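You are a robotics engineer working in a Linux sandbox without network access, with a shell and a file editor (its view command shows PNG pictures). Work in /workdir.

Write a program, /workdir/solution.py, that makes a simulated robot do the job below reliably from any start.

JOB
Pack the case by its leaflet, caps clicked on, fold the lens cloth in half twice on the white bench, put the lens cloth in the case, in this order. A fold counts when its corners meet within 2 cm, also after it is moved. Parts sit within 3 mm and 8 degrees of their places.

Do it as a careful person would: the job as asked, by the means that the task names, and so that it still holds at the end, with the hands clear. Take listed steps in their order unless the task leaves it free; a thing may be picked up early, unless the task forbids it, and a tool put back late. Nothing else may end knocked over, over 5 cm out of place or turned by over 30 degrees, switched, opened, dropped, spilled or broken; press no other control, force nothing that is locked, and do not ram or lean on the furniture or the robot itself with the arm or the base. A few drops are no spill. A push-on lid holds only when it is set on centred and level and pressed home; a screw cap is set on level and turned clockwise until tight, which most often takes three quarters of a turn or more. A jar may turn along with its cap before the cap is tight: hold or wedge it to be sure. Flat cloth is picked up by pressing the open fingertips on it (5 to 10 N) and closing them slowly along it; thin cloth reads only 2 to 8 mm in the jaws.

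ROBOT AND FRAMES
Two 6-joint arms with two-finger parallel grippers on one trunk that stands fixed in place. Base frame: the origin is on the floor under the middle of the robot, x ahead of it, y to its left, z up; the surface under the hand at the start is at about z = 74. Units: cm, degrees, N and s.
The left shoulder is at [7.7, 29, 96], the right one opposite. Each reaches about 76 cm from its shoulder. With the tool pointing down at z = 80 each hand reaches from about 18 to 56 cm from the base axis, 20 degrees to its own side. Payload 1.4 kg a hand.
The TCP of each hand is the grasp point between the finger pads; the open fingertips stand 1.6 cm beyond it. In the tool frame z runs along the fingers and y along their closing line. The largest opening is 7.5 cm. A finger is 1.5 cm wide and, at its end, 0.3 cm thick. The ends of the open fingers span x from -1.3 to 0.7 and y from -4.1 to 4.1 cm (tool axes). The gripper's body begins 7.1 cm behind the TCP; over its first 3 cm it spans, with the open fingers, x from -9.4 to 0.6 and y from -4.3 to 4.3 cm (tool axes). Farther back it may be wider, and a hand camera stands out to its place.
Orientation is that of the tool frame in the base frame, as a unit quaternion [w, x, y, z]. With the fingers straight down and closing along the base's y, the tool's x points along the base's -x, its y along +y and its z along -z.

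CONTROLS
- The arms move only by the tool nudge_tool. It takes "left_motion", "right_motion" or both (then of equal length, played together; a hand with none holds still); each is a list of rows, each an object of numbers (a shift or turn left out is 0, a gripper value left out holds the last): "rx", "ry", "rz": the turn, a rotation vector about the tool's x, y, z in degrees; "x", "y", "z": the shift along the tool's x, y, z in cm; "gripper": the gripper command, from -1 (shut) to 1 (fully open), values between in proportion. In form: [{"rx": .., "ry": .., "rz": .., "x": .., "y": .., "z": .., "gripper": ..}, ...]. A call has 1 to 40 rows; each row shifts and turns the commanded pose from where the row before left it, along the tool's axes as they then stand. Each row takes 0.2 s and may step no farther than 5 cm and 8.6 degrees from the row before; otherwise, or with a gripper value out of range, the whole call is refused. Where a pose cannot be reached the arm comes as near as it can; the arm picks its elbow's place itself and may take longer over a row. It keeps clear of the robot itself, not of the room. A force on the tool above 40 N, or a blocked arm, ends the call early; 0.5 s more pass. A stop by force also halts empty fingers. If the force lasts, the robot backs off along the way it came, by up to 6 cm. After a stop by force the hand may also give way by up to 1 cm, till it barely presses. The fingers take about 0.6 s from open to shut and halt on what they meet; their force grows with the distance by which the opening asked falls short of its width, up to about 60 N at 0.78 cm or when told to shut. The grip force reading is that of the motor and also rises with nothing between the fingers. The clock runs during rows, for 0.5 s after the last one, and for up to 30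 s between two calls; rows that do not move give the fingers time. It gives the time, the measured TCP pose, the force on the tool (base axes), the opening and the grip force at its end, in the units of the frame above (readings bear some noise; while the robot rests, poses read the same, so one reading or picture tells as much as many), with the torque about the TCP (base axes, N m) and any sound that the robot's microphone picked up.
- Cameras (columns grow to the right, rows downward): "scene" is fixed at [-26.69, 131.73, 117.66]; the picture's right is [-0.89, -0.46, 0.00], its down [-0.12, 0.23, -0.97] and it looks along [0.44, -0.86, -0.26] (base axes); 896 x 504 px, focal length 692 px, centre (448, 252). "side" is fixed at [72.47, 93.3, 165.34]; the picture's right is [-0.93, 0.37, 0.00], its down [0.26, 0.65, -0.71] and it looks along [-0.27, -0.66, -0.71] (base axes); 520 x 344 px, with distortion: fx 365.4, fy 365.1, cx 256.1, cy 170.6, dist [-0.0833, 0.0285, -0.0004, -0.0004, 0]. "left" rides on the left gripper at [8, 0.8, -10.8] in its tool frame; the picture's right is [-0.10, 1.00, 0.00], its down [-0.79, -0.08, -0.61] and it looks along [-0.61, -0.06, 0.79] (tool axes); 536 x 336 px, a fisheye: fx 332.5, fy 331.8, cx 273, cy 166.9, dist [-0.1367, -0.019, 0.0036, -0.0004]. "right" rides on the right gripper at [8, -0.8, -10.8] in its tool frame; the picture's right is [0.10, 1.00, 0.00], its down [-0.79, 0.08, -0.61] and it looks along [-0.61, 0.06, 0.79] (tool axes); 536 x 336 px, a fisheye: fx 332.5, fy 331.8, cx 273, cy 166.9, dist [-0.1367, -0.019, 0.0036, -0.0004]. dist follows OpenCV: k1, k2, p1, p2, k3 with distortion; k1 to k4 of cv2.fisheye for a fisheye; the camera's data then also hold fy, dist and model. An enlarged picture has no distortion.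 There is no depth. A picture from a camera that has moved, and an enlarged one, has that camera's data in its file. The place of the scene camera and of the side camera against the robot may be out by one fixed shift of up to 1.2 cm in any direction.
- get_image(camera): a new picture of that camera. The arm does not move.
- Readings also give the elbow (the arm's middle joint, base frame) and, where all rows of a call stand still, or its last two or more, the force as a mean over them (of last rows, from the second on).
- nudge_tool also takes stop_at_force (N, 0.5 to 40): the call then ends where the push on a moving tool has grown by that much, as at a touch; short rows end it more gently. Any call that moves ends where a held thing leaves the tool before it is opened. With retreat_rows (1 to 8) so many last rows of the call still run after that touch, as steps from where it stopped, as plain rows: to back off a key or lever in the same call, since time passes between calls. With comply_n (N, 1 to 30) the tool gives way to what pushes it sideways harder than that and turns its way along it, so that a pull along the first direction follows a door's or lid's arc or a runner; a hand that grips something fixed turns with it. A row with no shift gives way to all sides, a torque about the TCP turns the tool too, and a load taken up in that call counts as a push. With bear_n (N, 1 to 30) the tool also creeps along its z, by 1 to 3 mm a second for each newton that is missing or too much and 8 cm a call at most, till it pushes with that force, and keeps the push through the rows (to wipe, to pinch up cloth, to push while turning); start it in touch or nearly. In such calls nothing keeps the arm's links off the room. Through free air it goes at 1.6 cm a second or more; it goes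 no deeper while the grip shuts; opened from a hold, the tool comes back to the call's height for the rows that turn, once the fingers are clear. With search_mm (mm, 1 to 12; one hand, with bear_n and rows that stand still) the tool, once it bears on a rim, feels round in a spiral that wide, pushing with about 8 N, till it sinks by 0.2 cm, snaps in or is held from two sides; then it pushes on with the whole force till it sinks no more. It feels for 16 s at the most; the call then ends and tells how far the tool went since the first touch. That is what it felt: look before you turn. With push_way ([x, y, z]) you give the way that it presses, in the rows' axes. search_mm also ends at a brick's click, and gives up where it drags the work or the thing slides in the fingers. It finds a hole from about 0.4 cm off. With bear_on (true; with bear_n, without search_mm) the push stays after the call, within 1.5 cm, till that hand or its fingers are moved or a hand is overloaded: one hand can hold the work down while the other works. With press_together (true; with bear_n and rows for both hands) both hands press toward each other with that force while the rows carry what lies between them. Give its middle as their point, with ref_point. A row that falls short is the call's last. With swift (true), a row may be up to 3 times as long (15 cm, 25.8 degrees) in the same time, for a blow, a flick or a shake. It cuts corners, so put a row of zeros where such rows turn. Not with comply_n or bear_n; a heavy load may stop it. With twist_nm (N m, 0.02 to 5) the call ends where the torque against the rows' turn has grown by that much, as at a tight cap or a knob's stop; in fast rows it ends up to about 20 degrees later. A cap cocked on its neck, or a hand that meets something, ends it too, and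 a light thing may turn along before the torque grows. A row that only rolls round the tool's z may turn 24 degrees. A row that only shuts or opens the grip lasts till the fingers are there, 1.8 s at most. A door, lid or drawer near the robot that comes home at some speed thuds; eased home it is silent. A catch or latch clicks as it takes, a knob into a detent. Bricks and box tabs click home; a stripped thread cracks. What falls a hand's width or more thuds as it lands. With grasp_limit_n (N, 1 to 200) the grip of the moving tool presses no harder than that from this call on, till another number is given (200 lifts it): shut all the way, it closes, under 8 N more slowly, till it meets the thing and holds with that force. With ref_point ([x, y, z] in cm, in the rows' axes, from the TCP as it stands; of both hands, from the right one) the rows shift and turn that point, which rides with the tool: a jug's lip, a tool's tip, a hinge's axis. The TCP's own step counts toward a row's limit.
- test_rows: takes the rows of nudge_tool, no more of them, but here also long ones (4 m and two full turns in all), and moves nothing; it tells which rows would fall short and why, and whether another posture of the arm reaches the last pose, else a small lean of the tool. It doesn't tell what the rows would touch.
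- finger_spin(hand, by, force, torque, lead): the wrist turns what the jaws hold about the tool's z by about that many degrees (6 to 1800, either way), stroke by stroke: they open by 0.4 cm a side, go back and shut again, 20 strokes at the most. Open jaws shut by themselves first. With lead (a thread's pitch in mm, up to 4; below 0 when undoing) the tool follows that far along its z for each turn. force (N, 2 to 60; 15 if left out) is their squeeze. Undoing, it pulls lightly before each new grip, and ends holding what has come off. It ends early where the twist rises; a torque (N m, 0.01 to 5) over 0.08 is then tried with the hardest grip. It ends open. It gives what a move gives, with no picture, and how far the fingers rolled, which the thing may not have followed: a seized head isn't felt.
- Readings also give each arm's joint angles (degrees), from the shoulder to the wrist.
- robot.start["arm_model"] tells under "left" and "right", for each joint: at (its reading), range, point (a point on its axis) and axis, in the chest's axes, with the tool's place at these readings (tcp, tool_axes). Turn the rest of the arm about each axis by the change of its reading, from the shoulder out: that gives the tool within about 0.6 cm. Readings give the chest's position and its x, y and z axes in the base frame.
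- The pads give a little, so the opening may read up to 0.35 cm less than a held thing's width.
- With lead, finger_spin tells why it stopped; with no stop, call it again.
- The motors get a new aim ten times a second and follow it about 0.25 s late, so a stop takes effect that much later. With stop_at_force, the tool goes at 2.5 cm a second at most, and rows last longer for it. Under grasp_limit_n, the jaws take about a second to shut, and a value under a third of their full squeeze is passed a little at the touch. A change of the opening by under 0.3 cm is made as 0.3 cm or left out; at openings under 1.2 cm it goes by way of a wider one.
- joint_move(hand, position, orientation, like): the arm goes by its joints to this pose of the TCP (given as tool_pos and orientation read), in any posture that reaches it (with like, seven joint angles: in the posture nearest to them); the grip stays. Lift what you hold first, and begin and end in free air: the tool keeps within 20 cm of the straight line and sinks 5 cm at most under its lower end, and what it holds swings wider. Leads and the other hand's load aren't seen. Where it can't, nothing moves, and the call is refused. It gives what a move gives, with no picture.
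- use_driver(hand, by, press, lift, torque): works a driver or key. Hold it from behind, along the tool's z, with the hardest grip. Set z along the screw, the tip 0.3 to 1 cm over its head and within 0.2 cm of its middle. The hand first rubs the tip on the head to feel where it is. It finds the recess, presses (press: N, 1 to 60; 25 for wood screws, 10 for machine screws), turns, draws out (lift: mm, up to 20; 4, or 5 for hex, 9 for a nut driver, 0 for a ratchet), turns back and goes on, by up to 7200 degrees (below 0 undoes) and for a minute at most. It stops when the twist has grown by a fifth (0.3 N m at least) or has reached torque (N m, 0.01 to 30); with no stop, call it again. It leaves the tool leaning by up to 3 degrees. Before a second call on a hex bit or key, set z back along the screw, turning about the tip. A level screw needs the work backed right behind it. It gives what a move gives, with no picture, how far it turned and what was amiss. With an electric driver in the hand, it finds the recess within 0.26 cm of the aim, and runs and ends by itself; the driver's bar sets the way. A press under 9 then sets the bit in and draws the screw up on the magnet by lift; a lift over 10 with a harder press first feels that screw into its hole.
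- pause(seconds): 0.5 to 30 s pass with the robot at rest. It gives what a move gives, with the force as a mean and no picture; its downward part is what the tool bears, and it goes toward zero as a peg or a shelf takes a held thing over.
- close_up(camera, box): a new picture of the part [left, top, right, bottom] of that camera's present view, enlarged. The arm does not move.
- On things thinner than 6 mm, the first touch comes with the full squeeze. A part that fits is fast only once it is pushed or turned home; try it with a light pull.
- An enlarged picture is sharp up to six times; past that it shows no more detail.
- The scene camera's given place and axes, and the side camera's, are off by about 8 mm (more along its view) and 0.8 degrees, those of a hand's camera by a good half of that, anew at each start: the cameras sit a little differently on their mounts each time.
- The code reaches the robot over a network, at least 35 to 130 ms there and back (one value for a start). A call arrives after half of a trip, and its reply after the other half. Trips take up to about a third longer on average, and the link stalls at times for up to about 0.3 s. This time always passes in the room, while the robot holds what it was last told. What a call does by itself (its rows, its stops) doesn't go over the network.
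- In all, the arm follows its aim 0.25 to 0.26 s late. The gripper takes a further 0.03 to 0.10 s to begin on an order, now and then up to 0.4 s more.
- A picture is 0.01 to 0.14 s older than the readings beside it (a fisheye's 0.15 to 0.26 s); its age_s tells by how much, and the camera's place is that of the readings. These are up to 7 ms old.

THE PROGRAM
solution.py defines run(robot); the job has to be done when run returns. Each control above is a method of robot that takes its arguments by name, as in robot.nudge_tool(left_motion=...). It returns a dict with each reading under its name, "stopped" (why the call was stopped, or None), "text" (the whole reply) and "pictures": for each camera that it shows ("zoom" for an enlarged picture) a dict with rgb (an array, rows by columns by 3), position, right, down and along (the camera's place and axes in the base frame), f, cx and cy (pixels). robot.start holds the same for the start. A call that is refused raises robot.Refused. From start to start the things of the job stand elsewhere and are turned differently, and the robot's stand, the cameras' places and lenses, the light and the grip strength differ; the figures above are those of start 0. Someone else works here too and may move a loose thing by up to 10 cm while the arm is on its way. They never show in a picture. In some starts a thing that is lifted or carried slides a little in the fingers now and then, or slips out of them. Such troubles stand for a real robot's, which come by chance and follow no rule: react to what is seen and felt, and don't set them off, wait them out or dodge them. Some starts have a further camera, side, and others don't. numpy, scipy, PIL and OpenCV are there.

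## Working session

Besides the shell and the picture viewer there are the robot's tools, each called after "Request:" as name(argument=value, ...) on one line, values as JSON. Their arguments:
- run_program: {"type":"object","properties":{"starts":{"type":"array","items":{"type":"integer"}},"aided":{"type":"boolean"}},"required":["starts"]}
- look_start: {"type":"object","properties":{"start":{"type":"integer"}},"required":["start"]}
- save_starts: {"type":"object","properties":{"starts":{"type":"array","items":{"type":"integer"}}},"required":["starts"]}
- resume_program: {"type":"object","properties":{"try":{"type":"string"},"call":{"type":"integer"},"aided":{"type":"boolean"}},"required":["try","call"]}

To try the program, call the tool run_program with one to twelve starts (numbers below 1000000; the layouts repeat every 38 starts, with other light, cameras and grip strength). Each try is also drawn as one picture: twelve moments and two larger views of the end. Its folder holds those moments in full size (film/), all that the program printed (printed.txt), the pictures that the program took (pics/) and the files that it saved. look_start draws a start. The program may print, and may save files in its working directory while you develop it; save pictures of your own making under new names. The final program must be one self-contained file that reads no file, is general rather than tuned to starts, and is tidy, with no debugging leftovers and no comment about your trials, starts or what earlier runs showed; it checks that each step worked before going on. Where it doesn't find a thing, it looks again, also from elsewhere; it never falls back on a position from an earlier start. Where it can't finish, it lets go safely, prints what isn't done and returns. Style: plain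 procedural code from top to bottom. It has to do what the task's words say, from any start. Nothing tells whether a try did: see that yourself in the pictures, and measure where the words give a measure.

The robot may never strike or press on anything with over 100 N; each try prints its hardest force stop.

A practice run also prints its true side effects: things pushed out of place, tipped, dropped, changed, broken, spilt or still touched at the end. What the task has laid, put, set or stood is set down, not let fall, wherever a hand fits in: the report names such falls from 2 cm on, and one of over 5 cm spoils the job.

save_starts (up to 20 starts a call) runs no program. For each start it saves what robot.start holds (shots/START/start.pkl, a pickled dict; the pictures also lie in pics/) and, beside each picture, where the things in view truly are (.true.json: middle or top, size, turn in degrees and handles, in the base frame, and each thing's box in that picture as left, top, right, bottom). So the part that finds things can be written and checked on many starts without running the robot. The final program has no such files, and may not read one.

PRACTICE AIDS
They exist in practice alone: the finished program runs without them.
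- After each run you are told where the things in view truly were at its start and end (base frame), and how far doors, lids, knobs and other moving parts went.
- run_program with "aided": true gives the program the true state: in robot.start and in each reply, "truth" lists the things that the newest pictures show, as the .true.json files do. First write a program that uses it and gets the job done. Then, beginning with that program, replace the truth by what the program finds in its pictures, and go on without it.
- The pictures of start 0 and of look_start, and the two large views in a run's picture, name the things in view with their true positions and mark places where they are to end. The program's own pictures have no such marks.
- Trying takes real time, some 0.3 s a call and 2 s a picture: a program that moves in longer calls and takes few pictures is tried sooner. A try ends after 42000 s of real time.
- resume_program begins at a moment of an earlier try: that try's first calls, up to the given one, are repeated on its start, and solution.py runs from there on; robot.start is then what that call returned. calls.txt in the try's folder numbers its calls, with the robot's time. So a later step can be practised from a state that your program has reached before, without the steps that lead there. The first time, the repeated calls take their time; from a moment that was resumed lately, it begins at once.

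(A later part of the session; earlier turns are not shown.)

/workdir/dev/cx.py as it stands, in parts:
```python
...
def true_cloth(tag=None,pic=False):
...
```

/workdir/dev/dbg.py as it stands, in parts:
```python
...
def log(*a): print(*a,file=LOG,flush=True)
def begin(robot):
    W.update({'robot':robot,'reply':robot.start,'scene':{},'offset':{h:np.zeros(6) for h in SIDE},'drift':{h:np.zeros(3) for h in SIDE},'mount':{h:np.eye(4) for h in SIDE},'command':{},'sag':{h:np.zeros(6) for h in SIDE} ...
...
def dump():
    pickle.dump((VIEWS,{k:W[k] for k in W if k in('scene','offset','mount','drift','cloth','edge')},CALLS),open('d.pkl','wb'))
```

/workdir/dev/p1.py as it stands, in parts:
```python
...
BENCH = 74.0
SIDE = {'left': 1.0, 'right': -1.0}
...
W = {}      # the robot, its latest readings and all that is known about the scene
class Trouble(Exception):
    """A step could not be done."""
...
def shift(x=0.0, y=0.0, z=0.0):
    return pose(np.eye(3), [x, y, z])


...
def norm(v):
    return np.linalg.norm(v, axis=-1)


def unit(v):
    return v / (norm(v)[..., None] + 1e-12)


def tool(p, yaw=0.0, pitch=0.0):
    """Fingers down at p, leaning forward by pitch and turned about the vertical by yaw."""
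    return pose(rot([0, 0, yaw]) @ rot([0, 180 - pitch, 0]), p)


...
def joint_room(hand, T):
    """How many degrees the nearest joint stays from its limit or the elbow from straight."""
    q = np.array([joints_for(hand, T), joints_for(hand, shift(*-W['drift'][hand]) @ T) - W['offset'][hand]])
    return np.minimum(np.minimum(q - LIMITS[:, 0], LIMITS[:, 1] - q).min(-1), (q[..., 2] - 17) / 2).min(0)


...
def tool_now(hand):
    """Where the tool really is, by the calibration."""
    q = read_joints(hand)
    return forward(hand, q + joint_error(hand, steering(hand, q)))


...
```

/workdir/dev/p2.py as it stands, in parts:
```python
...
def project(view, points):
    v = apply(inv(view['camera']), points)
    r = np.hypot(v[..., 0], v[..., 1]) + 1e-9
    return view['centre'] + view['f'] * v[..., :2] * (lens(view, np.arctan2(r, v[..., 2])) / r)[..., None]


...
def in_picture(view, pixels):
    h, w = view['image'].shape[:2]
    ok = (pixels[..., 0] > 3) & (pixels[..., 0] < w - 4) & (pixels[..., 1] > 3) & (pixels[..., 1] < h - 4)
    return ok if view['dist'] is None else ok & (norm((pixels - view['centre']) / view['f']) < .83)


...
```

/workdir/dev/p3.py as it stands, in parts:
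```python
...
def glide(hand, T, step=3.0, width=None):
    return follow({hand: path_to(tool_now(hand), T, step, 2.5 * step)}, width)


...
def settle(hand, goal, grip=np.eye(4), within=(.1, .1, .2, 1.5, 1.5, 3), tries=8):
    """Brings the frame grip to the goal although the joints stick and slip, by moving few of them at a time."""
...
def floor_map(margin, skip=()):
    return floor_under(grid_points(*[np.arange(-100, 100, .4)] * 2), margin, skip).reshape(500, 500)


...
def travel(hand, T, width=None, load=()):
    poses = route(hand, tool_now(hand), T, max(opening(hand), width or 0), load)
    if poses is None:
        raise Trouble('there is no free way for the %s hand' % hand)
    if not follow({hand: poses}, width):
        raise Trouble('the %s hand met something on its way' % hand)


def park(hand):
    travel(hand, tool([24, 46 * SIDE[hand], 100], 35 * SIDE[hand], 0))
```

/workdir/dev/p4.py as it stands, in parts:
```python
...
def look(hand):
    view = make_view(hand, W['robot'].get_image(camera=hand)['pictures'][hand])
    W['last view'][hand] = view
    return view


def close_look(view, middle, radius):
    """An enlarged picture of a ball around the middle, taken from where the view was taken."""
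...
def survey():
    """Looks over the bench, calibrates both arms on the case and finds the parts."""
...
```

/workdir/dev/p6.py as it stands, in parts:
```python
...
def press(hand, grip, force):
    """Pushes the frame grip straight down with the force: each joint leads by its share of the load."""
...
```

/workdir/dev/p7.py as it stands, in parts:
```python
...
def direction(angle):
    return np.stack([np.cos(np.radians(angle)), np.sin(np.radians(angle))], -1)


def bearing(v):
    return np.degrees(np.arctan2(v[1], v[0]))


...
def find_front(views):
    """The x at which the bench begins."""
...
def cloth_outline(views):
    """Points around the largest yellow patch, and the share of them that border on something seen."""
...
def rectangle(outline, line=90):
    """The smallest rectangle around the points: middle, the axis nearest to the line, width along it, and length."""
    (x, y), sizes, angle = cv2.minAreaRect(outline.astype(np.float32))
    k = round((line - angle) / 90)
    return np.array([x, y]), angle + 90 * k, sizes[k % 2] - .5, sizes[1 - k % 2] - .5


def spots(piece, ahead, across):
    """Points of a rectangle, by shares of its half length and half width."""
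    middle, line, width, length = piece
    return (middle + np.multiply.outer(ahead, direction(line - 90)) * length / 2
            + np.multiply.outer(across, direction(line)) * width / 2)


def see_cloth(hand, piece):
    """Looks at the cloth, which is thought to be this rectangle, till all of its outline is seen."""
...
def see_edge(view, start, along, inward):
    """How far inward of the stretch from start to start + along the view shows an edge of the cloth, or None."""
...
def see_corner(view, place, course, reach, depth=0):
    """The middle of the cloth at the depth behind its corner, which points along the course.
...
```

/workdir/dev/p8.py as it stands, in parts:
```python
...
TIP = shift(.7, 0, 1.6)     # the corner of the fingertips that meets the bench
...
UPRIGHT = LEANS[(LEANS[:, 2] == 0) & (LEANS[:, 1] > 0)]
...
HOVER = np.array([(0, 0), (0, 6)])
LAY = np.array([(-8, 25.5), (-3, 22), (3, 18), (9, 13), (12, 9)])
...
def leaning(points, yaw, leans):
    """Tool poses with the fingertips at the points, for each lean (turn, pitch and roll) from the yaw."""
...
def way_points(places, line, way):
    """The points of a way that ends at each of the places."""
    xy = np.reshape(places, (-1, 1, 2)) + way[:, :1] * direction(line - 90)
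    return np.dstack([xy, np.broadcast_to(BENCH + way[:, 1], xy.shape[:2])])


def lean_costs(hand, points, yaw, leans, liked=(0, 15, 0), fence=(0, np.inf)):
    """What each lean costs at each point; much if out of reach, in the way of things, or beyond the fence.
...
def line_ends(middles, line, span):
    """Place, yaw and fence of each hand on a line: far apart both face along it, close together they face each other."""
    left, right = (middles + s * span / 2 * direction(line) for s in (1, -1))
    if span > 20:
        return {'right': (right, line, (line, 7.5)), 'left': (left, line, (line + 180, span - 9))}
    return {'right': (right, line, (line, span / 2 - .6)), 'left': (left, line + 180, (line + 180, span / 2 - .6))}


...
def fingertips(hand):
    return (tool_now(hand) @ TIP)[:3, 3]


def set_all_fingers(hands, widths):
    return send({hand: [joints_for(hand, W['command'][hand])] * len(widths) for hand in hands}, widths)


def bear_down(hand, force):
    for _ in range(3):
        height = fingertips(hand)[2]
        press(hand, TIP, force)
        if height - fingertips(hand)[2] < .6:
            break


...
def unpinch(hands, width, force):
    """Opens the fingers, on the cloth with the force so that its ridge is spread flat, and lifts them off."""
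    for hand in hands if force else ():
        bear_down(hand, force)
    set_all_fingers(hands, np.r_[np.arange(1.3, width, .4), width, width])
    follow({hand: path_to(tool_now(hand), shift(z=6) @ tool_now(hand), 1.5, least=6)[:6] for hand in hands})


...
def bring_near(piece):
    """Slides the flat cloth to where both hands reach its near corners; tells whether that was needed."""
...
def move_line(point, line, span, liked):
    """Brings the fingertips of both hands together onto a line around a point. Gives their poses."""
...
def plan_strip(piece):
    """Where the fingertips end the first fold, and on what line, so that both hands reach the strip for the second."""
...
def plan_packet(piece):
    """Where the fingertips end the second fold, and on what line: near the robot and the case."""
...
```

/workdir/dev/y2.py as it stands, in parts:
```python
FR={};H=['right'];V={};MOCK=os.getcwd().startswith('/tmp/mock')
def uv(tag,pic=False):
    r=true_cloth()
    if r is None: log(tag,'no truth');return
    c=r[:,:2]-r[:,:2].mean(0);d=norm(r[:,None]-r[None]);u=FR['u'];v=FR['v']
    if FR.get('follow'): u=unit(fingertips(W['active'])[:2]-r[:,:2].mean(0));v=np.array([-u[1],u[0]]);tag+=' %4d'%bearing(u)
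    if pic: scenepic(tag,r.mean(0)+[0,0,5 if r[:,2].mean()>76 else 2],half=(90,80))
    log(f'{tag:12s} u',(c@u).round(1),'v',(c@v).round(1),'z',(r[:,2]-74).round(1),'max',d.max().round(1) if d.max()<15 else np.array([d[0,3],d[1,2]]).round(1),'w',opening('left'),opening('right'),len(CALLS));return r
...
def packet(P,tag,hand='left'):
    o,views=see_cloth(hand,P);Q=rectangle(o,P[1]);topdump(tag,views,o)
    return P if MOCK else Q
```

```bash
cd /workdir/dev; cat p6.py; for f in dbg.py cx.py rx.py y0.py y2.py x22.py x23.py; do echo "#### $f"; cat $f; done; cat last.sh
```

```text
IN_FINGERS = np.array([.3, .2, .3, 1.5, 5, .001])


def upright(T, yaw):
    return pose(rot([0, 0, yaw]), T[:3, 3])


def see_part(views, name, guess, spread, reaches=(.8, .5, .3, .15, .1)):
    """The part's pose in the views, or None if they do not show it near the guess."""
    T, share, count, _ = fit(views, name, guess, spread, reaches)
    return T if share > .45 and count > 15 else None


def look_at(hand, name):
    """A picture and a close look at a part."""
    view = look(hand)
    return [view, close_look(view, apply(W['scene'][name], [0, 0, height_of(name) / 2 - .5]), height_of(name) / 2 + 3)]


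def find_again(names):
    """Seeks parts that are not where they were: first near there, then all over the bench."""
    middle = W['scene'][names[0]][:3, 3] if names[0] in W['scene'] else None
    views = []
    for places in ([bench_places(middle, 13)] if middle is not None else []) + [bench_places()]:
        targets = places[::37] + [0, 0, 2]
        need = np.ones(len(targets))
        for _ in range(3 if len(places) < 5000 else 6):
            hand, T, worth = best_view(SIDE, targets, need)
            use(hand)
            travel(hand, T, FULL_OPEN)
            views.append(look(hand))
            align(views[-1])
            need = need * (1 - .8 * worth)
            find_parts(views, names, places)
            if all(name in W['scene'] for name in names):
                return
    raise Trouble('the %s is not to be found' % ' and the '.join(n for n in names if n not in W['scene']))


def holds(hand, name):
    return -.9 < opening(hand) - 2 * HOLD[name][0] < .7


def pick(hand, name, hold, yaw):
    """Takes a standing part. Gives its pose in the tool frame, or None if it was not where it had been."""
    width, planned = 2 * HOLD[name][0] + 2, W['scene'][name]
    back = np.clip((height_of(name) + 2.8 - hold[2, 3]) / -hold[2, 2], 4, 9)
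    above = upright(planned, yaw) @ hold @ shift(z=-back)
    cloud = apply(above, hand_points(width))
    travel(hand, shift(z=max(0, (floor_under(cloud, 1.2) + 1.2 - cloud[:, 2]).max())) @ above, width)
    for rise, spread in ((1.0, .8), (0, .3)):
        seen = see_part(look_at(hand, name), name, W['scene'][name], [spread, spread, .15, .001, .001, .001])
        if seen is None or norm(seen[:3, 3] - planned[:3, 3]) > 1.5:
            return None
        W['scene'][name] = seen
        T = shift(z=rise) @ upright(seen, yaw) @ hold
        if rise:
            travel(hand, T)
        else:
            glide(hand, T, .5)
        settle(hand, T, within=(.3, .3, .3, 3, 3, 5) if rise else (.12, .12, .12, 1.2, 1.2, 5))
    grip = inv(tool_now(hand)) @ upright(seen, yaw)
    grip[1, 3] = 0
    W['squeeze'][hand] = HOLD[name][2]
    set_fingers(hand, [0, 0])
    if holds(hand, name):
        glide(hand, shift(z=1.2) @ tool_now(hand), .4)
    if holds(hand, name):
        W['scene'][name] = tool_now(hand) @ grip
        views = look_at(hand, name)
        seen = see_part(views, name, W['scene'][name], IN_FINGERS, (.5, .3, .15, .1))
        return grip if seen is None else inv(views[0]['tool']) @ seen
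    return None


def see_held(hand, name, grip, goal_from):
    """The held part's pose in the tool frame and its goal, both as the hand's camera sees them now."""
    W['scene'][name] = tool_now(hand) @ grip
    views, scene = look_at(hand, name), dict(W['scene'])
    held, share, _, _ = fit(views, name, scene[name], IN_FINGERS / 8, (.15, .1))
    if share < .75:
        slid, better, _, _ = fit(views, name, scene[name], IN_FINGERS * [1, .3, 2, .3, 1, 1], (1, .6, .3, .15, .1))
        if better > share + .1:
            held, share = slid, better
    if share < .4:
        raise Trouble('the %s is not seen in the fingers' % name)
    W['scene'][name] = scene[name] = held
    case, share, _, _ = fit(views, 'case', scene['case'], SAME_CASE, (.8, .4, .2, .15))
    if share > .4:
        W['scene'] = {n: T if n == name else case @ inv(scene['case']) @ T for n, T in scene.items()}
    if name in CAP:
        base = CAP[name][0]
        seen = see_part(views, base, W['scene'][base], [.08, .08, .05, 1.5, 1.5, .001], (.4, .2, .15))
        W['scene'][base] = W['scene'][base] if seen is None else seen
    goal, W['scene'] = goal_from(name), scene
    return inv(views[0]['tool']) @ held, goal


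def rise_over(hand, grip, goal):
    return (tool_now(hand) @ grip)[2, 3] - goal[2, 3]


def press(hand, grip, force):
    """Pushes the frame grip straight down with the force: each joint leads by its share of the load."""
    now = tool_now(hand)
    lever = np.degrees(jacobian(hand, joints_for(hand, now), shift(*(now @ grip)[:3, 3]))[2]) / 100
    lead = -force * lever / STIFFNESS
    start, end = joints_for(hand, W['command'][hand]), read_joints(hand) + W['sag'][hand] + lead + SLACK * np.tanh(lead)
    return send({hand: [start + (end - start) * k for k in (.34, .67, 1, 1)]})


def insert(hand, name, grip, yaw):
    """Sets the held part into its pocket or onto its neck. Gives the grip and the goal as last seen."""
    entry = CAP[name][2] - CAP[name][1] if name in CAP else FOAM_TOP - CASE_FLOOR
    over = height_of(CAP[name][0]) - CAP[name][1] if name in CAP else entry
    travel(hand, shift(z=over + 1.2) @ upright(goal_of(name), yaw) @ inv(grip), load=(name, apply(grip, part_points(name))))
    for aside in ((0, 0), (0, 0), (.25, 0), (-.25, 0), (0, .25), (0, -.25), (.45, 0), (-.45, 0)):
        for rise in (entry + .45, entry + .3):
            grip, goal = see_held(hand, name, grip, goal_of)
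            goal = upright(goal, yaw) @ shift(*aside)
            if rise_over(hand, grip, goal) > rise + .5:
                settle(hand, shift(z=over + .7) @ goal, grip, (.2, .2, .5, 2, 2, 6), 3)
                glide(hand, shift(z=rise) @ goal @ inv(grip), .5)
            settle(hand, shift(z=rise) @ goal, grip, (.07, .07, .2, 1.5, 1.5, 6))
        glide(hand, shift(z=-.3) @ goal @ inv(grip), .3)
        if name in CAP or rise_over(hand, grip, goal) < entry - .6:
            return grip, goal
        glide(hand, shift(z=entry + .6) @ goal @ inv(grip), .5)
    raise Trouble('the %s does not go in' % name)


def click_on(hand, name, grip, goal):
    """Presses a held cap harder and harder till it snaps on."""
    W['squeeze'][hand] = 35
    set_fingers(hand, [0])
    see_held(hand, name, grip, goal_of)
    for force in range(4, 33, 4):
        if 'snap' in W['heard'] or not press(hand, grip, force):
            break
    press(hand, grip, 0)
    see_held(hand, name, grip, goal_of)
    return 'snap' in W['heard']


def let_go(hand, name):
    """Opens the fingers a little and lifts them off the part."""
    set_fingers(hand, [2 * HOLD[name][0] + .9] * 2)
    W['squeeze'][hand] = 200
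    T = tool_now(hand)
    glide(hand, T @ shift(z=-np.clip((W['scene'][name][2, 3] + height_of(name) + 2.5 - T[2, 3]) / -T[2, 2], 4, 8)), 1)


def set_down(hand, name, grip, place):
    """Stands the held part on the bench."""
    travel(hand, shift(z=1.2) @ place @ inv(grip), load=(name, apply(grip, part_points(name))))
    grip, _ = see_held(hand, name, grip, lambda _: place)
    settle(hand, shift(z=.6) @ place, grip, (.5, .5, .3, 1.2, 1.2, 8))
    glide(hand, shift(z=-.3) @ place @ inv(grip), .3)
    W['scene'][name] = shift(*(tool_now(hand) @ grip)[:2, 3], BENCH)
    let_go(hand, name)


def pack(name):
    for attempt in range(6):
        goal = goal_of(name)
        hand, hold, yaw, end_yaw, end = plan_move(name, goal)
        use(hand)
        grip = pick(hand, name, hold, yaw)
        if grip is None:
            let_go(hand, name)
            find_again([name])
            continue
        if end is not goal:
            set_down(hand, name, grip, upright(end, end_yaw))
            continue
        W['heard'] = ''
        grip, goal = insert(hand, name, grip, end_yaw)
        if name in CAP:
            click_on(hand, name, grip, goal)
        W['scene'][name] = goal_of(name)
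        let_go(hand, name)
        look_at(hand, name)
        return
#### dbg.py


import pickle,os,time,traceback,inspect,sys
np.set_printoptions(precision=2,suppress=True,linewidth=180)
LOG=open('log.txt','w');VIEWS=[];CALLS=[]
def log(*a): print(*a,file=LOG,flush=True)
def begin(robot):
    W.update({'robot':robot,'reply':robot.start,'scene':{},'offset':{h:np.zeros(6) for h in SIDE},'drift':{h:np.zeros(3) for h in SIDE},'mount':{h:np.eye(4) for h in SIDE},'command':{},'sag':{h:np.zeros(6) for h in SIDE},'squeeze':{h:200 for h in SIDE},'heard':'','last view':{},'open view':{},'active':None})
def pack_view(v):
    v={k:a for k,a in v.items() if k not in('free','hulls')};v['image']=cv2.imencode('.png',(v['image']*v['white']).round().astype(np.uint8))[1];return v
def who(k=2): return sys._getframe(k).f_code.co_name
_make_view=make_view
def make_view(*a):
    v=_make_view(*a);v['id']=len(VIEWS);v['scene']=dict(W['scene']);v['n']=len(CALLS);VIEWS.append(pack_view(v));CALLS.append(None);return v
_call=call
def call(tool_name,**a):
    r=_call(tool_name,**a);CALLS.append({k:v for k,v in r.items() if k not in('pictures','truth')})
    extra=[l for l in r['text'].split('\n') if l.strip() and not l.startswith(('left_','right_','chest','time_s','left joints allow','right joints allow','stops so far'))]
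    if r['stopped'] or extra: log('   !',len(CALLS),r['stopped'],' '.join(extra)[:200])
    return r
_fit=fit
def fit(views,name,guess,spread,reaches):
    r=_fit(views,name,guess,spread,reaches)
    if who() not in('see_case','align','find_parts'): log(f'   fit v{views[0].get("id")} {name} {r[1]:.2f} {r[2]}',between(guess,r[0]),who(3 if who()=='see_part' else 2))
    return r
_settle=settle
def settle(hand,goal,grip=np.eye(4),*a,**k):
    n=len(CALLS);ok=_settle(hand,goal,grip,*a,**k);log('   settle',ok,len(CALLS)-n,miss_of(hand,goal,grip));return ok
_plan_move=plan_move
def plan_move(name,goal):
    r=_plan_move(name,goal);log(len(CALLS),W['reply']['time_s'],'PLAN',name,r[0],'pitch',heading(r[1])[1].round(),'z',r[1][2,3].round(1),r[2],r[3],'' if r[4] is goal else r[4][:3,3]);return r
_see_held=see_held
def see_held(hand,name,grip,goal_from):
    g,goal=_see_held(hand,name,grip,goal_from);P=tool_now(hand)@g;log('   held-goal',P[:3,3]-goal[:3,3],'tilt',np.degrees(P[:2,2]),np.degrees(goal[:2,2]),who());return g,goal
_rise_over=rise_over
def rise_over(hand,*a):
    r=_rise_over(hand,*a);log('   rise',round(r,2),'w',opening(hand),W['reply'][hand+'_gripper_force']);return r
def dump():
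    pickle.dump((VIEWS,{k:W[k] for k in W if k in('scene','offset','mount','drift','cloth','edge')},CALLS),open('d.pkl','wb'))
#### cx.py
import glob
START=int(os.getcwd().split('start')[-1]) if 'start' in os.getcwd() else 0
def save(tag,im): cv2.imwrite(f'z{len(glob.glob("z*.png")):02d}_{tag}.png',im)
def true_cloth(tag=None,pic=False):
    r=W['robot'].get_image(camera='scene');t=[t for t in r.get('truth',[]) if t['name']=='lens cloth']
    if not t: return None
    c=np.array(t[0]['own_corners'])
    if tag: log(tag,c.round(1).tolist(),'open',t[0]['lies_open'],'top',t[0]['top_z'],'gaps',np.array([norm(c[i]-c[i-1]) for i in range(4)]).round(1))
    if pic:
        p=r['pictures']['scene'];e=np.r_[c.mean(0)[:2],79]-p['position'];u=p['cx']+p['f']*(e@p['right'])/(e@p['along']);v=p['cy']+p['f']*(e@p['down'])/(e@p['along']);u=int(np.clip(u,130,766));v=int(np.clip(v,80,424))
        save(tag,W['robot'].close_up(camera='scene',box=[u-130,v-80,u+130,v+80])['pictures']['zoom']['rgb'][...,::-1])
    return c
def shot(tag,hand):
    v=look(hand);save(tag+hand[0],(v['image']*v['white']).clip(0,255).astype(np.uint8)[:,60:480,::-1]);return v
def topdump(tag,views,outline):
    im,seen=top_view(views);im=(im[...,::-1]*190).clip(0,255).astype(np.uint8);c=outline.mean(0);i,j=int((c[0]-10)/CELL),int((c[1]+55)/CELL)
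    im=np.pad(im,((90,90),(90,90),(0,0)))[i+20:i+160,j+20:j+160][::-1,::-1];save(tag,cv2.resize(im,None,fx=2,fy=2))
    R=rectangle(outline);log(tag,'rect',R[0],np.array(R[1:]),len(views))
def spread(tag,pic=False):
    c=true_cloth(None if not pic else tag,pic);d=norm(c[:,None]-c[None]);log('  ',tag,'adj',np.array([d[i,i-1] for i in range(4)]).round(1),'diag',round(d[0,2],1),round(d[1,3],1),'mean',c.mean(0).round(1));return c
#### rx.py
def resume(robot,run):
    begin(robot);_,S,_=pickle.load(open(f'/workdir/runs/{run}/d.pkl','rb'));W.update(S);W['front']=W['scene']['case'][0,3]-28.3
    for h in SIDE: anchor(h,read_pose(h))
    for h in SIDE:
        if opening(h)>7: W['open view'][h]=look(h)
def state(tag,hands=SIDE,pic=False):
    true_cloth(tag,pic);log('   tips',*[fingertips(h) for h in hands],*[opening(h) for h in hands],*[np.array(W['reply'][h+'_wrist_force']) for h in hands])
#### y0.py
def note(tag): pass
FR={};H=['left']
def uv(tag,pic=False):
    r=true_cloth();c=r[:,:2]-FR['o'];d=norm(r[:,None]-r[None])
    if pic: scenepic(tag,(r.mean(0)+fingertips(H[0]))/2)
    t=fingertips(H[0]);log(f'{tag:8s} u',(c@FR['u']).round(1),'v',(c@FR['v']).round(1),'z',(r[:,2]-74).round(1),'max',d.max().round(1),'w',opening(H[0]),'tip',np.r_[(t[:2]-FR['o'])@np.c_[FR['u'],FR['v']],t[2]-74].round(1));return r
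def scenepic(tag,at,cam=None,half=(110,95)):
    cam=cam or ('side' if 'side' in W['robot'].start.get('pictures',{}) and 0 else 'scene')
    p=W['robot'].get_image(camera=cam)['pictures'][cam];e=at-p['position'];u=p['cx']+p['f']*(e@p['right'])/(e@p['along']);v=p['cy']+p['f']*(e@p['down'])/(e@p['along']);h,w=p['rgb'].shape[:2];a,b=half;u=int(np.clip(u,a,w-a));v=int(np.clip(v,b,h-b))
    save(tag,W['robot'].close_up(camera=cam,box=[u-a,v-b,u+a,v+b])['pictures']['zoom']['rgb'][...,::-1])
def zoom(tag,r=7,back=2,hand=None):
    hand=hand or H[0];v=look(hand);z=close_look(v,apply(tool_now(hand),[back,0,1.0]),r);save(tag,(z['image']*z['white']).clip(0,255).astype(np.uint8)[...,::-1])
def touch(hand,down,force):
    glide(hand,shift(z=1.2)@down,1.5);settle(hand,shift(z=1.2)@down,within=(.2,.2,.4,.7,.7,3));glide(hand,shift(z=-.2)@down,.4);bear_down(hand,force);W['squeeze'][hand]=200
def sweep(hand,C,widths,offsets):
    return send({hand:[joints_for(hand,shift(*o)@C) for o in offsets]},widths)
#### y2.py
FR={};H=['right'];V={};MOCK=os.getcwd().startswith('/tmp/mock')
def uv(tag,pic=False):
    r=true_cloth()
    if r is None: log(tag,'no truth');return
    c=r[:,:2]-r[:,:2].mean(0);d=norm(r[:,None]-r[None]);u=FR['u'];v=FR['v']
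    if FR.get('follow'): u=unit(fingertips(W['active'])[:2]-r[:,:2].mean(0));v=np.array([-u[1],u[0]]);tag+=' %4d'%bearing(u)
    if pic: scenepic(tag,r.mean(0)+[0,0,5 if r[:,2].mean()>76 else 2],half=(90,80))
    log(f'{tag:12s} u',(c@u).round(1),'v',(c@v).round(1),'z',(r[:,2]-74).round(1),'max',d.max().round(1) if d.max()<15 else np.array([d[0,3],d[1,2]]).round(1),'w',opening('left'),opening('right'),len(CALLS));return r
def note(tag):
    if type(tag)==tuple:
        if tag[0] in('fold','drag','cost') or tag[0]=='pair' and tag[1]>6: log(*tag)
    elif 'u' in FR:
        if tag in('pinched','step15','rel','nipped','dragged','left'): uv(tag)
        if tag=='pinched' and FR.get('second'): zoom('E',7,0,'left')
        if tag=='nipped': zoom('O',8,0,W['active'])
def vary(downs): return downs
def packet(P,tag,hand='left'):
    o,views=see_cloth(hand,P);Q=rectangle(o,P[1]);topdump(tag,views,o)
    return P if MOCK else Q
#### x22.py
def run(robot):
    begin(robot)
    try:
        views=survey();o,whole=cloth_outline(views);W['front']=find_front(views)
        for name in ORDER:
            if MOCK: W['scene'][name]=goal_of(name)
            else: pack(name)
        dump();log('PACKED call',len(CALLS))
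        W['floor']=floor_map(1.5);P=rectangle(o)
        for attempt in range(4):
            o,views=see_cloth('left',P);P=rectangle(o)
            if attempt==3 or not bring_near(P): break
        true_cloth('flat');end,line=plan_strip(P);FR.update(u=direction(line+180),v=direction(line+90))
        Q=packet(fold(P,dict(left=1.2,right=1.2),end,line,1),'strip');dump();log('STRIP call',len(CALLS),Q)
        FR.update(u=direction(0),v=direction(90),second=1)
        Q=packet(fold(Q,dict(left=.6,right=1.2),*plan_packet(Q),-1),'packet');dump();log('PACKET call',len(CALLS),Q)
        FR['follow']=1
        Q=stow(Q,Q[1]+45);packet(Q,'bay','right');true_cloth('end');park('right')
    except Exception: log(traceback.format_exc());print('FAILED',traceback.format_exc()[-100:])
    dump()
#### x23.py
def note(tag):
    if type(tag)==tuple:
        if tag[0]=='aim':
            c=true_cloth();s=tag[3]
            log(*tag[:3],None if s is None else (s-c[norm(c[:,:2]-s).argmin(),:2]))
            if 0: v=W['last view'][tag[1]];save(tag[1]+str(tag[2]),(v['image']*v['white']).clip(0,255).astype(np.uint8)[:,60:480,::-1])
        elif tag[0] in('fold','drag','cost') or tag[0]=='pair' and tag[1]>6: log(*tag)
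    elif tag in('pinched','lay25','down','rel','nipped','left'):
        r=uv(tag,tag in('lay25','down'))
        if tag=='down': m=r[:,:2].mean(0);log('   tips',*[(fingertips(h)[:2]-m)@np.c_[FR['u'],FR['v']] for h in SIDE])
def run(robot):
    begin(robot)
    try:
        views=survey();o,whole=cloth_outline(views);W['front']=find_front(views)
        W['floor']=floor_map(1.5);P=rectangle(o)
        for attempt in range(4):
            o,views=see_cloth('left',P);P=rectangle(o)
            if attempt==3 or not bring_near(P): break
        dump();log('FLAT call',len(CALLS),P)
        true_cloth('flat');end,line=plan_strip(P);FR.update(u=direction(line+180),v=direction(line+90))
        Q=packet(fold(P,end,line),'strip');dump();log('STRIP call',len(CALLS),Q)
        FR.update(u=direction(0),v=direction(90),second=1)
        if MOCK: plan_packet(Q);return
        Q=packet(fold(Q,*plan_packet(Q)),'packet');dump();log('PACKET call',len(CALLS),Q)
    except Exception: log(traceback.format_exc());print('FAILED',traceback.format_exc()[-100:])
    dump()
def FINISH(): return np.array([[(-1.5,4),(-1.3,2.8),(0,1.0)],[(0,4),(0,2.8)]][START//38%2])
#!/bin/bash
cd /workdir; r=$(ls runs | tail -1); grep -v -e '   fit' -e settle runs/$r/log.txt | cut -c1-200; python3 dev/zv.py ${1:-220} $r
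```

```bash
cd /workdir/dev; cp p8.py p8_sfold.py; cp p8_v4.py p8.py; cp p7_v4.py p7.py; cat ed.py; cat tv.py; cat zv.py; cat mock.py | head -70
```

```text
import sys
class F:
    def __init__(s,p): s.p='/workdir/dev/'+p;s.t=open(s.p).read()
    def rep(s,a,b):
        assert s.t.count(a)==1,(s.t.count(a),a)
        s.t=s.t.replace(a,b);open(s.p,'w').write(s.t)
    def fn(s,name,new):
        a=s.t.index('def %s('%name);b=s.t.find('\n\n\n',a);b=len(s.t) if b<0 else b
        s.t=s.t[:a]+new.strip('\n')+(s.t[b:] or '\n');open(s.p,'w').write(s.t)
    def add(s,new): s.t=s.t.rstrip('\n')+'\n\n\n'+new.strip('\n')+'\n\n\n';open(s.p,'w').write(s.t)
"""rectified views: python3 dev/tv.py run cx,cy half n0:n1 [z]"""
import sys,os,pickle;os.chdir('/workdir')
exec(''.join(open(f'dev/p{i}.py').read() for i in range(1,9)))
np.set_printoptions(precision=2,suppress=True,linewidth=200)
def load(run):
    VS,S,C=pickle.load(open(f'runs/{run}/d.pkl','rb'));W.update(S)
    for v in VS: v['image']=cv2.imdecode(v['image'],1).astype(np.float32)/np.float32(v['white'])
    return VS,C
def rect_view(v,c,half,z=74.2,s=10):
    xs=c[0]+np.arange(half[0],-half[0],-1/s);ys=c[1]+np.arange(half[1],-half[1],-1/s);P=grid_points(xs,ys,z);px=project(v,P)
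    im=(sample(v['image'],px)*in_picture(v,px)[:,None]).reshape(len(xs),len(ys),3);im=np.ascontiguousarray((im[...,::-1]*200).clip(0,255).astype(np.uint8))
    def at(p): return (int((c[1]+half[1]-p[1])*s),int((c[0]+half[0]-p[0])*s))
    for k in range(-40,80,5):
        cv2.line(im,at((k,c[1]+half[1])),at((k,c[1]+half[1]-.6)),(0,0,255));cv2.line(im,at((c[0]+half[0],k)),at((c[0]+half[0]-.6,k)),(0,0,255))
    cv2.drawMarker(im,at((v['tool']@TIP)[:2,3]),(255,0,0),0,10);cv2.putText(im,f"{v['hand']} {v['n']}",(4,22),0,.45,(0,0,255))
    return im
if __name__=='__main__':
    ims=[]
    for a in sys.argv[1:]:
        run,c,ns=a.split(':');VS,C=load(run);c=np.array(eval(c));n0,n1=eval(ns)
        for v in VS:
            if n0<=v['n']<=n1 and v['dist'] is not None: ims.append(rect_view(v,c,(18,12)));print(v['n'],v['hand'],v['camera'][:3,3],(v['tool']@TIP)[:3,3])
    cv2.imwrite('v/a.png',np.hstack(ims))
"""python3 dev/zv.py H pattern... : rows of z*.png, one or more per run"""
import sys,glob,cv2,numpy as np
H=int(sys.argv[1]);rows=[]
for pat in sys.argv[2:]:
    run,_,sel=pat.partition(':');fs=sorted(glob.glob(f'/workdir/runs/{run}/z*.png'));fs=[fs[int(i)] for i in sel.split(',')] if sel else fs
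    rows.append([])
    for f in fs:
        im=cv2.imread(f);im=cv2.resize(im,None,fx=H/im.shape[0],fy=H/im.shape[0],interpolation=cv2.INTER_AREA)
        cv2.putText(im,f.split('/')[-1][:-4],(3,12),0,.45,(0,0,255),1)
        if sum(i.shape[1] for i in rows[-1])+im.shape[1]>1900: rows.append([])
        rows[-1].append(im)
w=max(sum(i.shape[1] for i in r) for r in rows if r)
cv2.imwrite('/workdir/v/a.png',np.vstack([np.pad(np.hstack(r),((0,0),(0,w-sum(i.shape[1] for i in r)),(0,0))) for r in rows if r]))
"""kinematic stand-in for the robot, to catch crashes offline: python3 mock.py layout [file]"""
import sys,os,pickle,time,numpy as np,cv2
os.chdir('/workdir');sys.path.insert(0,'dev')
from lay import truth
M={};exec(open('dev/p1.py').read()+open('dev/p2.py').read(),M);globals().update({k:v for k,v in M.items() if k[0]!='_'})
NAMES={'polish tin':'tin','eye loupe':'loupe','lens brush':'brush','dust blower':'blower','swab tube':'swab tube','lens cleaner':'cleaner','cleaner cap':'cleaner cap','swab cap':'swab cap','polish cap':'tin cap','blue case':'case'}
class Robot:
    class Refused(Exception): pass
    def __init__(s,lay):
        s.T=truth(lay);s.scene={NAMES[n]:shift(t['centre'][0],t['centre'][1],74) for n,t in s.T.items() if n in NAMES}
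        s.cmd={h:tool([30.6,12.9*SIDE[h],95.9]) for h in SIDE};s.q={h:joints_for(h,s.cmd[h]) for h in SIDE};s.w={h:7.5 for h in SIDE};s.t=0;s.held={};s.n=0
        s.start=s.reply();s.start['truth']=list(s.T.values())
    def reply(s,text=''):
        r={'stopped':None,'text':text,'time_s':s.t}
        for h in SIDE:
            T=forward(h,s.q[h]);r.update({h+'_tool_pos':T[:3,3],h+'_orientation':np.roll(Rotation.from_matrix(T[:3,:3]).as_quat(),1),h+'_width':s.w[h],h+'_joint angles':np.insert(s.q[h],2,0),h+'_wrist_force':np.zeros(3),h+'_gripper_force':0,h+'_moment':np.zeros(3)})
        return r
    def floor(s,n,P):
        c=apply(inv(s.scene['case']),P[:3,3])
        if n+' cap' not in SHAPE and n not in POCKET:
            b={'tin cap':'tin','swab cap':'swab tube','cleaner cap':'cleaner'}[n]
            if norm(s.scene[b][:2,3]-P[:2,3])<1: return s.scene[b][2,3]+{'tin':2.4,'swab tube':5.9,'cleaner':6.0}[b]
        if (abs(c[:2])<CASE_HALF).all(): return 74+(CASE_FLOOR if n in POCKET and norm(c[:2]-POCKET[n][:2])<.3 else FOAM_TOP)
        return 74
    def step(s,h,g=None):
        q=joints_for(h,s.cmd[h])
        if not np.isfinite(q).all(): print('MOCK unreachable',h,s.cmd[h][:3,3]);return
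        d=np.array([.15,.9,.3,.45,.45,.4]);q=q-[0,-.15,0,0,0,0];s.q[h]=np.clip(np.clip(s.q[h],q-d,q+d),*LIMITS.T);T=forward(h,s.q[h])
        if h in s.held:
            n,G=s.held[h];P=T@G;f=s.floor(n,P)
            if P[2,3]<f:
                T=shift(0,0,f-P[2,3])@T;s.q[h]=joints_for(h,T)
            s.scene[n]=T@G
        z=apply(T,[.7,0,1.6])[2]
        if z<74.1: T=shift(0,0,74.1-z)@T;s.q[h]=joints_for(h,T)
        if g is not None:
            w=(g+1)*3.75;s.w[h]=max(w,.2*(z<74.5))
            for n in SHAPE:
                p=apply(inv(s.scene[n]),apply(T,[0,0,.8]));R=SHAPE[n][:,1].max()
                if norm(p[:2])<1.2 and -.3<p[2]<SHAPE[n][:,0].max()+.3 and (h not in s.held or s.held[h][0]==n):
                    if w<2*R:
                        s.w[h]=2*R-.1
                        if h not in s.held: G=inv(T)@s.scene[n];G[1,3]=0;s.held[h]=(n,G)
                    elif h in s.held: del s.held[h];P=s.scene[n];s.scene[n]=shift(P[0,3],P[1,3],s.floor(n,P))
    def nudge_tool(s,left_motion=None,right_motion=None,**k):
        s.n+=1
        for h,rows in (('left',left_motion),('right',right_motion)):
            assert rows is None or 0<len(rows)<=40
            for r in rows or []:
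                v=np.array([r.get(a,0) for a in ('x','y','z','rx','ry','rz')]);assert norm(v[:3])<=5 and norm(v[3:])<=8.6,v
                s.cmd[h]=s.cmd[h]@twist(v);s.step(h,r.get('gripper'));s.t+=.2
        s.t+=.6;return s.reply('heard: snap' if any('cap' in n and s.scene[n][2,3]<s.floor(n,s.scene[n])+.02 and s.scene[n][2,3]>76 for n,_ in s.held.values()) else '')
    def pause(s,seconds): s.t+=seconds;return s.reply()
    def joint_move(s,hand,position,orientation):
        s.cmd[hand]=pose(Rotation.from_quat(np.roll(orientation,-1)).as_matrix(),position);s.step(hand);s.t+=1;return s.reply()
    def cam(s,h):
        z=unit(np.array([-.61,-.06*SIDE[h],.79]));x=unit(np.cross([-.79,-.08*SIDE[h],-.61],z));T=forward(h,s.q[h])
        return {'tool':T,'camera':T@pose(np.array([x,np.cross(z,x),z]).T,[8,.8*SIDE[h],-10.8]),'opening':s.w[h],'f':np.array([332.5,332.5]),'centre':np.array([273,167.]),'dist':np.array([-.1367,-.019,.0036,-.0004]),'image':np.zeros((336,536,3))}
    def draw(s,v):
        v['hulls']=[ConvexHull([[x,k*(v['opening']/2+y),z] for z,xs,ys in ((1.55,(.65,-.8),(0,.3)),(-7.1,(.7,-9.4),(0,2.2))) for x in xs for y in ys]).equations for k in (1,-1)]
        h,w=v['image'].shape[:2];U=np.mgrid[:h,:w][::-1].reshape(2,-1).T.astype(float);i,c=expect(v,U,s.scene)
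        d=rays(v,U);o=v['camera'][:3,3];P=o+d*((74-o[2])/d[:,2:]);C=np.array(s.T['lens cloth']['corners'])[:,:2]
        ins=np.array([np.cross(C[j]-C[j-1],P[:,:2]-C[j-1]) for j in range(4)]);c[(i==-1)&((ins>0).all(0)|(ins<0).all(0))]=COLOUR['cloth']
        c[(i==-1)&(P[:,0]<s.scene['case'][0,3]-31)]=(.3,.6,.8);c[i==-2]=.22
        T=v['camera'];p={'rgb':cv2.GaussianBlur((c.reshape(h,w,3)*170+np.random.randn(h,w,3)*3).clip(0,255),(0,0),.7).astype(np.uint8),'position':T[:3,3],'right':T[:3,0],'down':T[:3,1],'along':T[:3,2],'f':v['f'][0],'cx':v['centre'][0],'cy':v['centre'][1]}
        if v['dist'] is not None: p.update(model='fisheye',dist=v['dist'],fy=v['f'][1])
        return p
    def get_image(s,camera): return {'pictures':{camera:s.draw(s.cam(camera))} if camera in SIDE else {camera:s.draw(s.cam('left'))},'truth':[s.T['lens cloth']]}
    def close_up(s,camera,box):
        if camera not in SIDE: return {'pictures':{'zoom':s.draw(s.cam('left'))}}
```

```bash
cd /workdir/dev; cat > x24.py <<'EOF'
TR={}
def note(tag):
    if type(tag)==tuple:
        if tag[0] in('fold','drag','cost') or tag[0]=='pair' and tag[1]>6: log(*tag)
    elif tag in('pinched','step15','rel','nipped','left'):
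        TR[FR['k'],tag]=uv(tag)
def tagged(tag,hand,pts,r=3.5):
    n=len(VIEWS);v=look(hand)
    for p in pts:
        p=np.r_[p[:2],74.1]
        if in_picture(v,project(v,p)): close_look(v,p,r)
    c=TR[FR['k'],tag]=true_cloth()
    for w in VIEWS[n:]: w.update(tag=(FR['k'],tag),truth=c,tips={h:tool_now(h) for h in SIDE})
def aim(hand, place, yaw, lean, outward, inset, corners, bias):
    down, out, along = leaning(np.r_[place, BENCH], yaw, lean)[0], direction(outward), direction(outward + 90)
    travel(hand, shift(z=7) @ down, 1.5)
    view = look(hand);VIEWS[-1].update(tag=(FR['k'],'hover '+hand),truth=true_cloth())
    seen = [see_corner(view, *corner, 0) for corner in corners]
    edge = see_edge(view, place + inset * out - 2.5 * along, 5 * along, -out)
    first, second = seen if all(s is not None for s in seen) else [corner[0] for corner in corners]
    across = unit(second - first)
    offset = np.linalg.solve([across, -out], [across @ ((first + second) / 2 - place) + bias, edge or 0])
    log('aim', hand, *seen, offset @ np.c_[across, -out])
    return shift(*offset) @ down
def land(hand,down,width,force):
    glide(hand, shift(z=.8) @ down, 1.5, width)
    settle(hand, shift(z=.8) @ down, within=(.2, .2, .4, .7, .7, 3));a=fingertips(hand)
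    glide(hand, shift(z=-.2) @ down, .4);b=fingertips(hand);c0=true_cloth()
    bear_down(hand, force);c1=true_cloth()
    W['squeeze'][hand] = 200;g=(down@TIP)[:3,3];log('  land',hand,a-g,b-g,fingertips(hand)-g,'cloth moved',(c1-c0)[:,:2].ravel().round(1))
def fold(piece, insets, goal, goal_line, side):
    middle, line, width, length = piece
    leans, downs = {}, {}
    park('left')
    centre = middle + (insets['right'] - insets['left']) / 2 * direction(line)
    ends=line_ends(centre, line, width - sum(insets.values()));allc=spots(piece,[1,-1,-1,1],[1,1,-1,-1])
    for hand, (place, yaw, fence) in ends.items():
        leans[hand] = UPRIGHT[lean_costs(hand, way_points(place, 0, 1, HOVER), yaw, UPRIGHT, fence=fence)[0].sum(0).argmin()]
        end = SIDE[hand] if width > 20 else 1
        corners = [(spots(piece, k, end), line + end * 90 - 90 + k * end * -45) for k in (side, -side)]
        if hand=='left':
            for back,pitch in ((3,10),(3,20),(0,20),(0,30)):
                T=tool(np.r_[place+back*direction(line),BENCH+(16 if width>20 else 12)],line-180,pitch)
                if joint_room(hand,T)>2: travel(hand,T,7.5);tagged('watch right',hand,list(allc)+[fingertips('right')]);break
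        downs[hand] = aim(hand, place, yaw, leans[hand], fence[0] + 180, insets[hand], corners, 0)
        land(hand,downs[hand],4.2,8)
        tagged('own '+hand,hand,[c[0] for c in corners])
    tagged('watch left','right',list(allc)+[fingertips('left')])
    log('fold', piece, goal, goal_line, side, *leans.values())
    a=[fingertips(h) for h in SIDE];c0=true_cloth()
    set_all_fingers(downs, np.r_[np.arange(4.2, 1.2, -.35), 0, 0]) or log('STOPPED')
    log('  closed',*[fingertips(h)-p for h,p in zip(SIDE,a)],'cloth moved',(true_cloth()-c0)[:,:2].ravel().round(1))
    for hand in downs: press(hand, TIP, 0)
    note('pinched')
    left, right = fingertips('left'), fingertips('right')
    moves = [((left + right) / 2 + [0, 0, LIFT[1, 1]], bearing(left - right))]
    for point, line in moves + [(point, goal_line) for point in way_points(goal, goal_line, side, LAY)[0]]:
        if not move_line(point, line, norm(left - right) - .3, leans):
            raise Trouble('the cloth slipped from the fingers')
        note('step%d' % (point[2] - BENCH))
    unpinch(SIDE, 3.5, 0)
    note('rel')
    park('right')
    W['active'] = 'left'
    return goal + side * (length / 4 - 2.3) * direction(goal_line + 90), goal_line + 90, length / 2, width
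def run(robot):
    begin(robot)
    try:
        views=survey();o,whole=cloth_outline(views);W['front']=find_front(views)
        W['floor']=floor_map(1.5);P=rectangle(o)
        for attempt in range(4):
            o,views=see_cloth('left',P);P=rectangle(o)
            if attempt==3 or not bring_near(P): break
        dump();log('FLAT call',len(CALLS),P)
        true_cloth('flat');end,line=plan_strip(P);FR.update(u=direction(line+180),v=direction(line+90),k=1)
        Q=packet(fold(P,dict(left=1.2,right=1.2),end,line,1),'strip');dump();log('STRIP call',len(CALLS),Q)
        FR.update(u=direction(0),v=direction(90),k=2)
        Q=packet(fold(Q,dict(left=.95,right=1.2),*plan_packet(Q),-1),'packet');dump();log('PACKET call',len(CALLS),Q)
    except Exception: log(traceback.format_exc());print('FAILED',traceback.format_exc()[-100:])
    dump();pickle.dump(TR,open('tr.pkl','wb'))
EOF
./mk.sh p1.py p2.py p3.py p4.py p5.py p6.py p7.py p8.py dbg.py cx.py rx.py y0.py y2.py x24.py; time timeout 570 python3 mock.py 23; grep -v -e '   fit' -e settle /tmp/mock/log.txt | cut -c1-200 | tail -40
```

```text
MOCK 23 done 74 calls 242 s sim 46 s real
cost reach the cloth with both hands -0.5
FLAT call 42 (array([50.65, 27.9 ]), 74.05460357666016, 27.555891036987305, 27.93363380432129)
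flat [[40.8, 45.5, 74.1], [33.4, 18.4, 74.1], [60.6, 10.4, 74.1], [68.1, 37.5, 74.1]] open 1.0 top 74.2 gaps [28.4 28.1 28.4 28.1]
cost lay down the folded cloth 2.3
aim right [60.33 10.55] [33.82 18.31] [-0.27  0.  ]
  land right [-0.05 -0.04  0.64] [-0.05 -0.04 -0.02] [-3.19 -3.66 -0.02] cloth moved [0. 0. 0. 0. 0. 0. 0. 0.]
aim left [67.67 37.35] [41.02 45.17] [ 0.12 -0.26]
  land left [-0.05 -0.02  0.68] [-0.05 -0.02  0.02] [-2.44 -0.54  0.02] cloth moved [0. 0. 0. 0. 0. 0. 0. 0.]
fold (array([50.65, 27.9 ]), 74.05460357666016, 27.555891036987305, 27.93363380432129) [46.   15.32] 0 1 [ 0. 35.  0.] [ 0. 15.  0.]
  closed [-0.  0.  0.] [-0.  0. -0.] cloth moved [0. 0. 0. 0. 0. 0. 0. 0.]
pinched      u [  9.9  17.3  -9.9 -17.4] v [ 17.6  -9.6 -17.5   9.6] z [0.1 0.1 0.1 0.1] max [28.4 28.4] w 0.2 0.2 68
step15       u [  9.9  17.3  -9.9 -17.4] v [ 17.6  -9.6 -17.5   9.6] z [0.1 0.1 0.1 0.1] max [28.4 28.4] w 0.2 0.2 69
rel          u [  9.9  17.3  -9.9 -17.4] v [ 17.6  -9.6 -17.5   9.6] z [0.1 0.1 0.1 0.1] max [28.4 28.4] w 3.5 3.5 77
strip rect [50.65 27.9 ] [74.05 27.49 28.  ] 4
STRIP call 86 (array([46., 20.]), 90, 13.966816902160645, 27.555891036987305)
cost lay down the twice folded cloth 2.8
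aim right None None [0.   1.53]
  land right [-0.04 -0.04  0.65] [-0.05 -0.04 -0.03] [-2.71 -3.46 -0.02] cloth moved [0. 0. 0. 0. 0. 0. 0. 0.]
aim left None None [0. 0.]
  land left [-0.06 -0.    0.7 ] [-0.05 -0.    0.01] [-1.77  0.8   0.01] cloth moved [0. 0. 0. 0. 0. 0. 0. 0.]
fold (array([46., 20.]), 90, 13.966816902160645, 27.555891036987305) [31.41 20.  ] 90 -1 [ 0. 35.  0.] [ 0. 35.  0.]
  closed [-0.  0.  0.] [ 0.  0. -0.] cloth moved [0. 0. 0. 0. 0. 0. 0. 0.]
pinched      u [ -9.9 -17.3   9.9  17.4] v [ 17.6  -9.6 -17.5   9.6] z [0.1 0.1 0.1 0.1] max [28.4 28.4] w 0.2 0.2 119
step15       u [ -9.9 -17.3   9.9  17.4] v [ 17.6  -9.6 -17.5   9.6] z [0.1 0.1 0.1 0.1] max [28.4 28.4] w 0.2 0.2 120
rel          u [ -9.9 -17.3   9.9  17.4] v [ 17.6  -9.6 -17.5   9.6] z [0.1 0.1 0.1 0.1] max [28.4 28.4] w 3.5 3.5 128
packet rect [50.61 27.73] [74.62 27.39 27.74] 4
PACKET call 137 (array([36., 20.]), 180, 13.777945518493652, 13.966816902160645)
real	0m46.637s
user	1m7.483s
sys	0m3.284s
```

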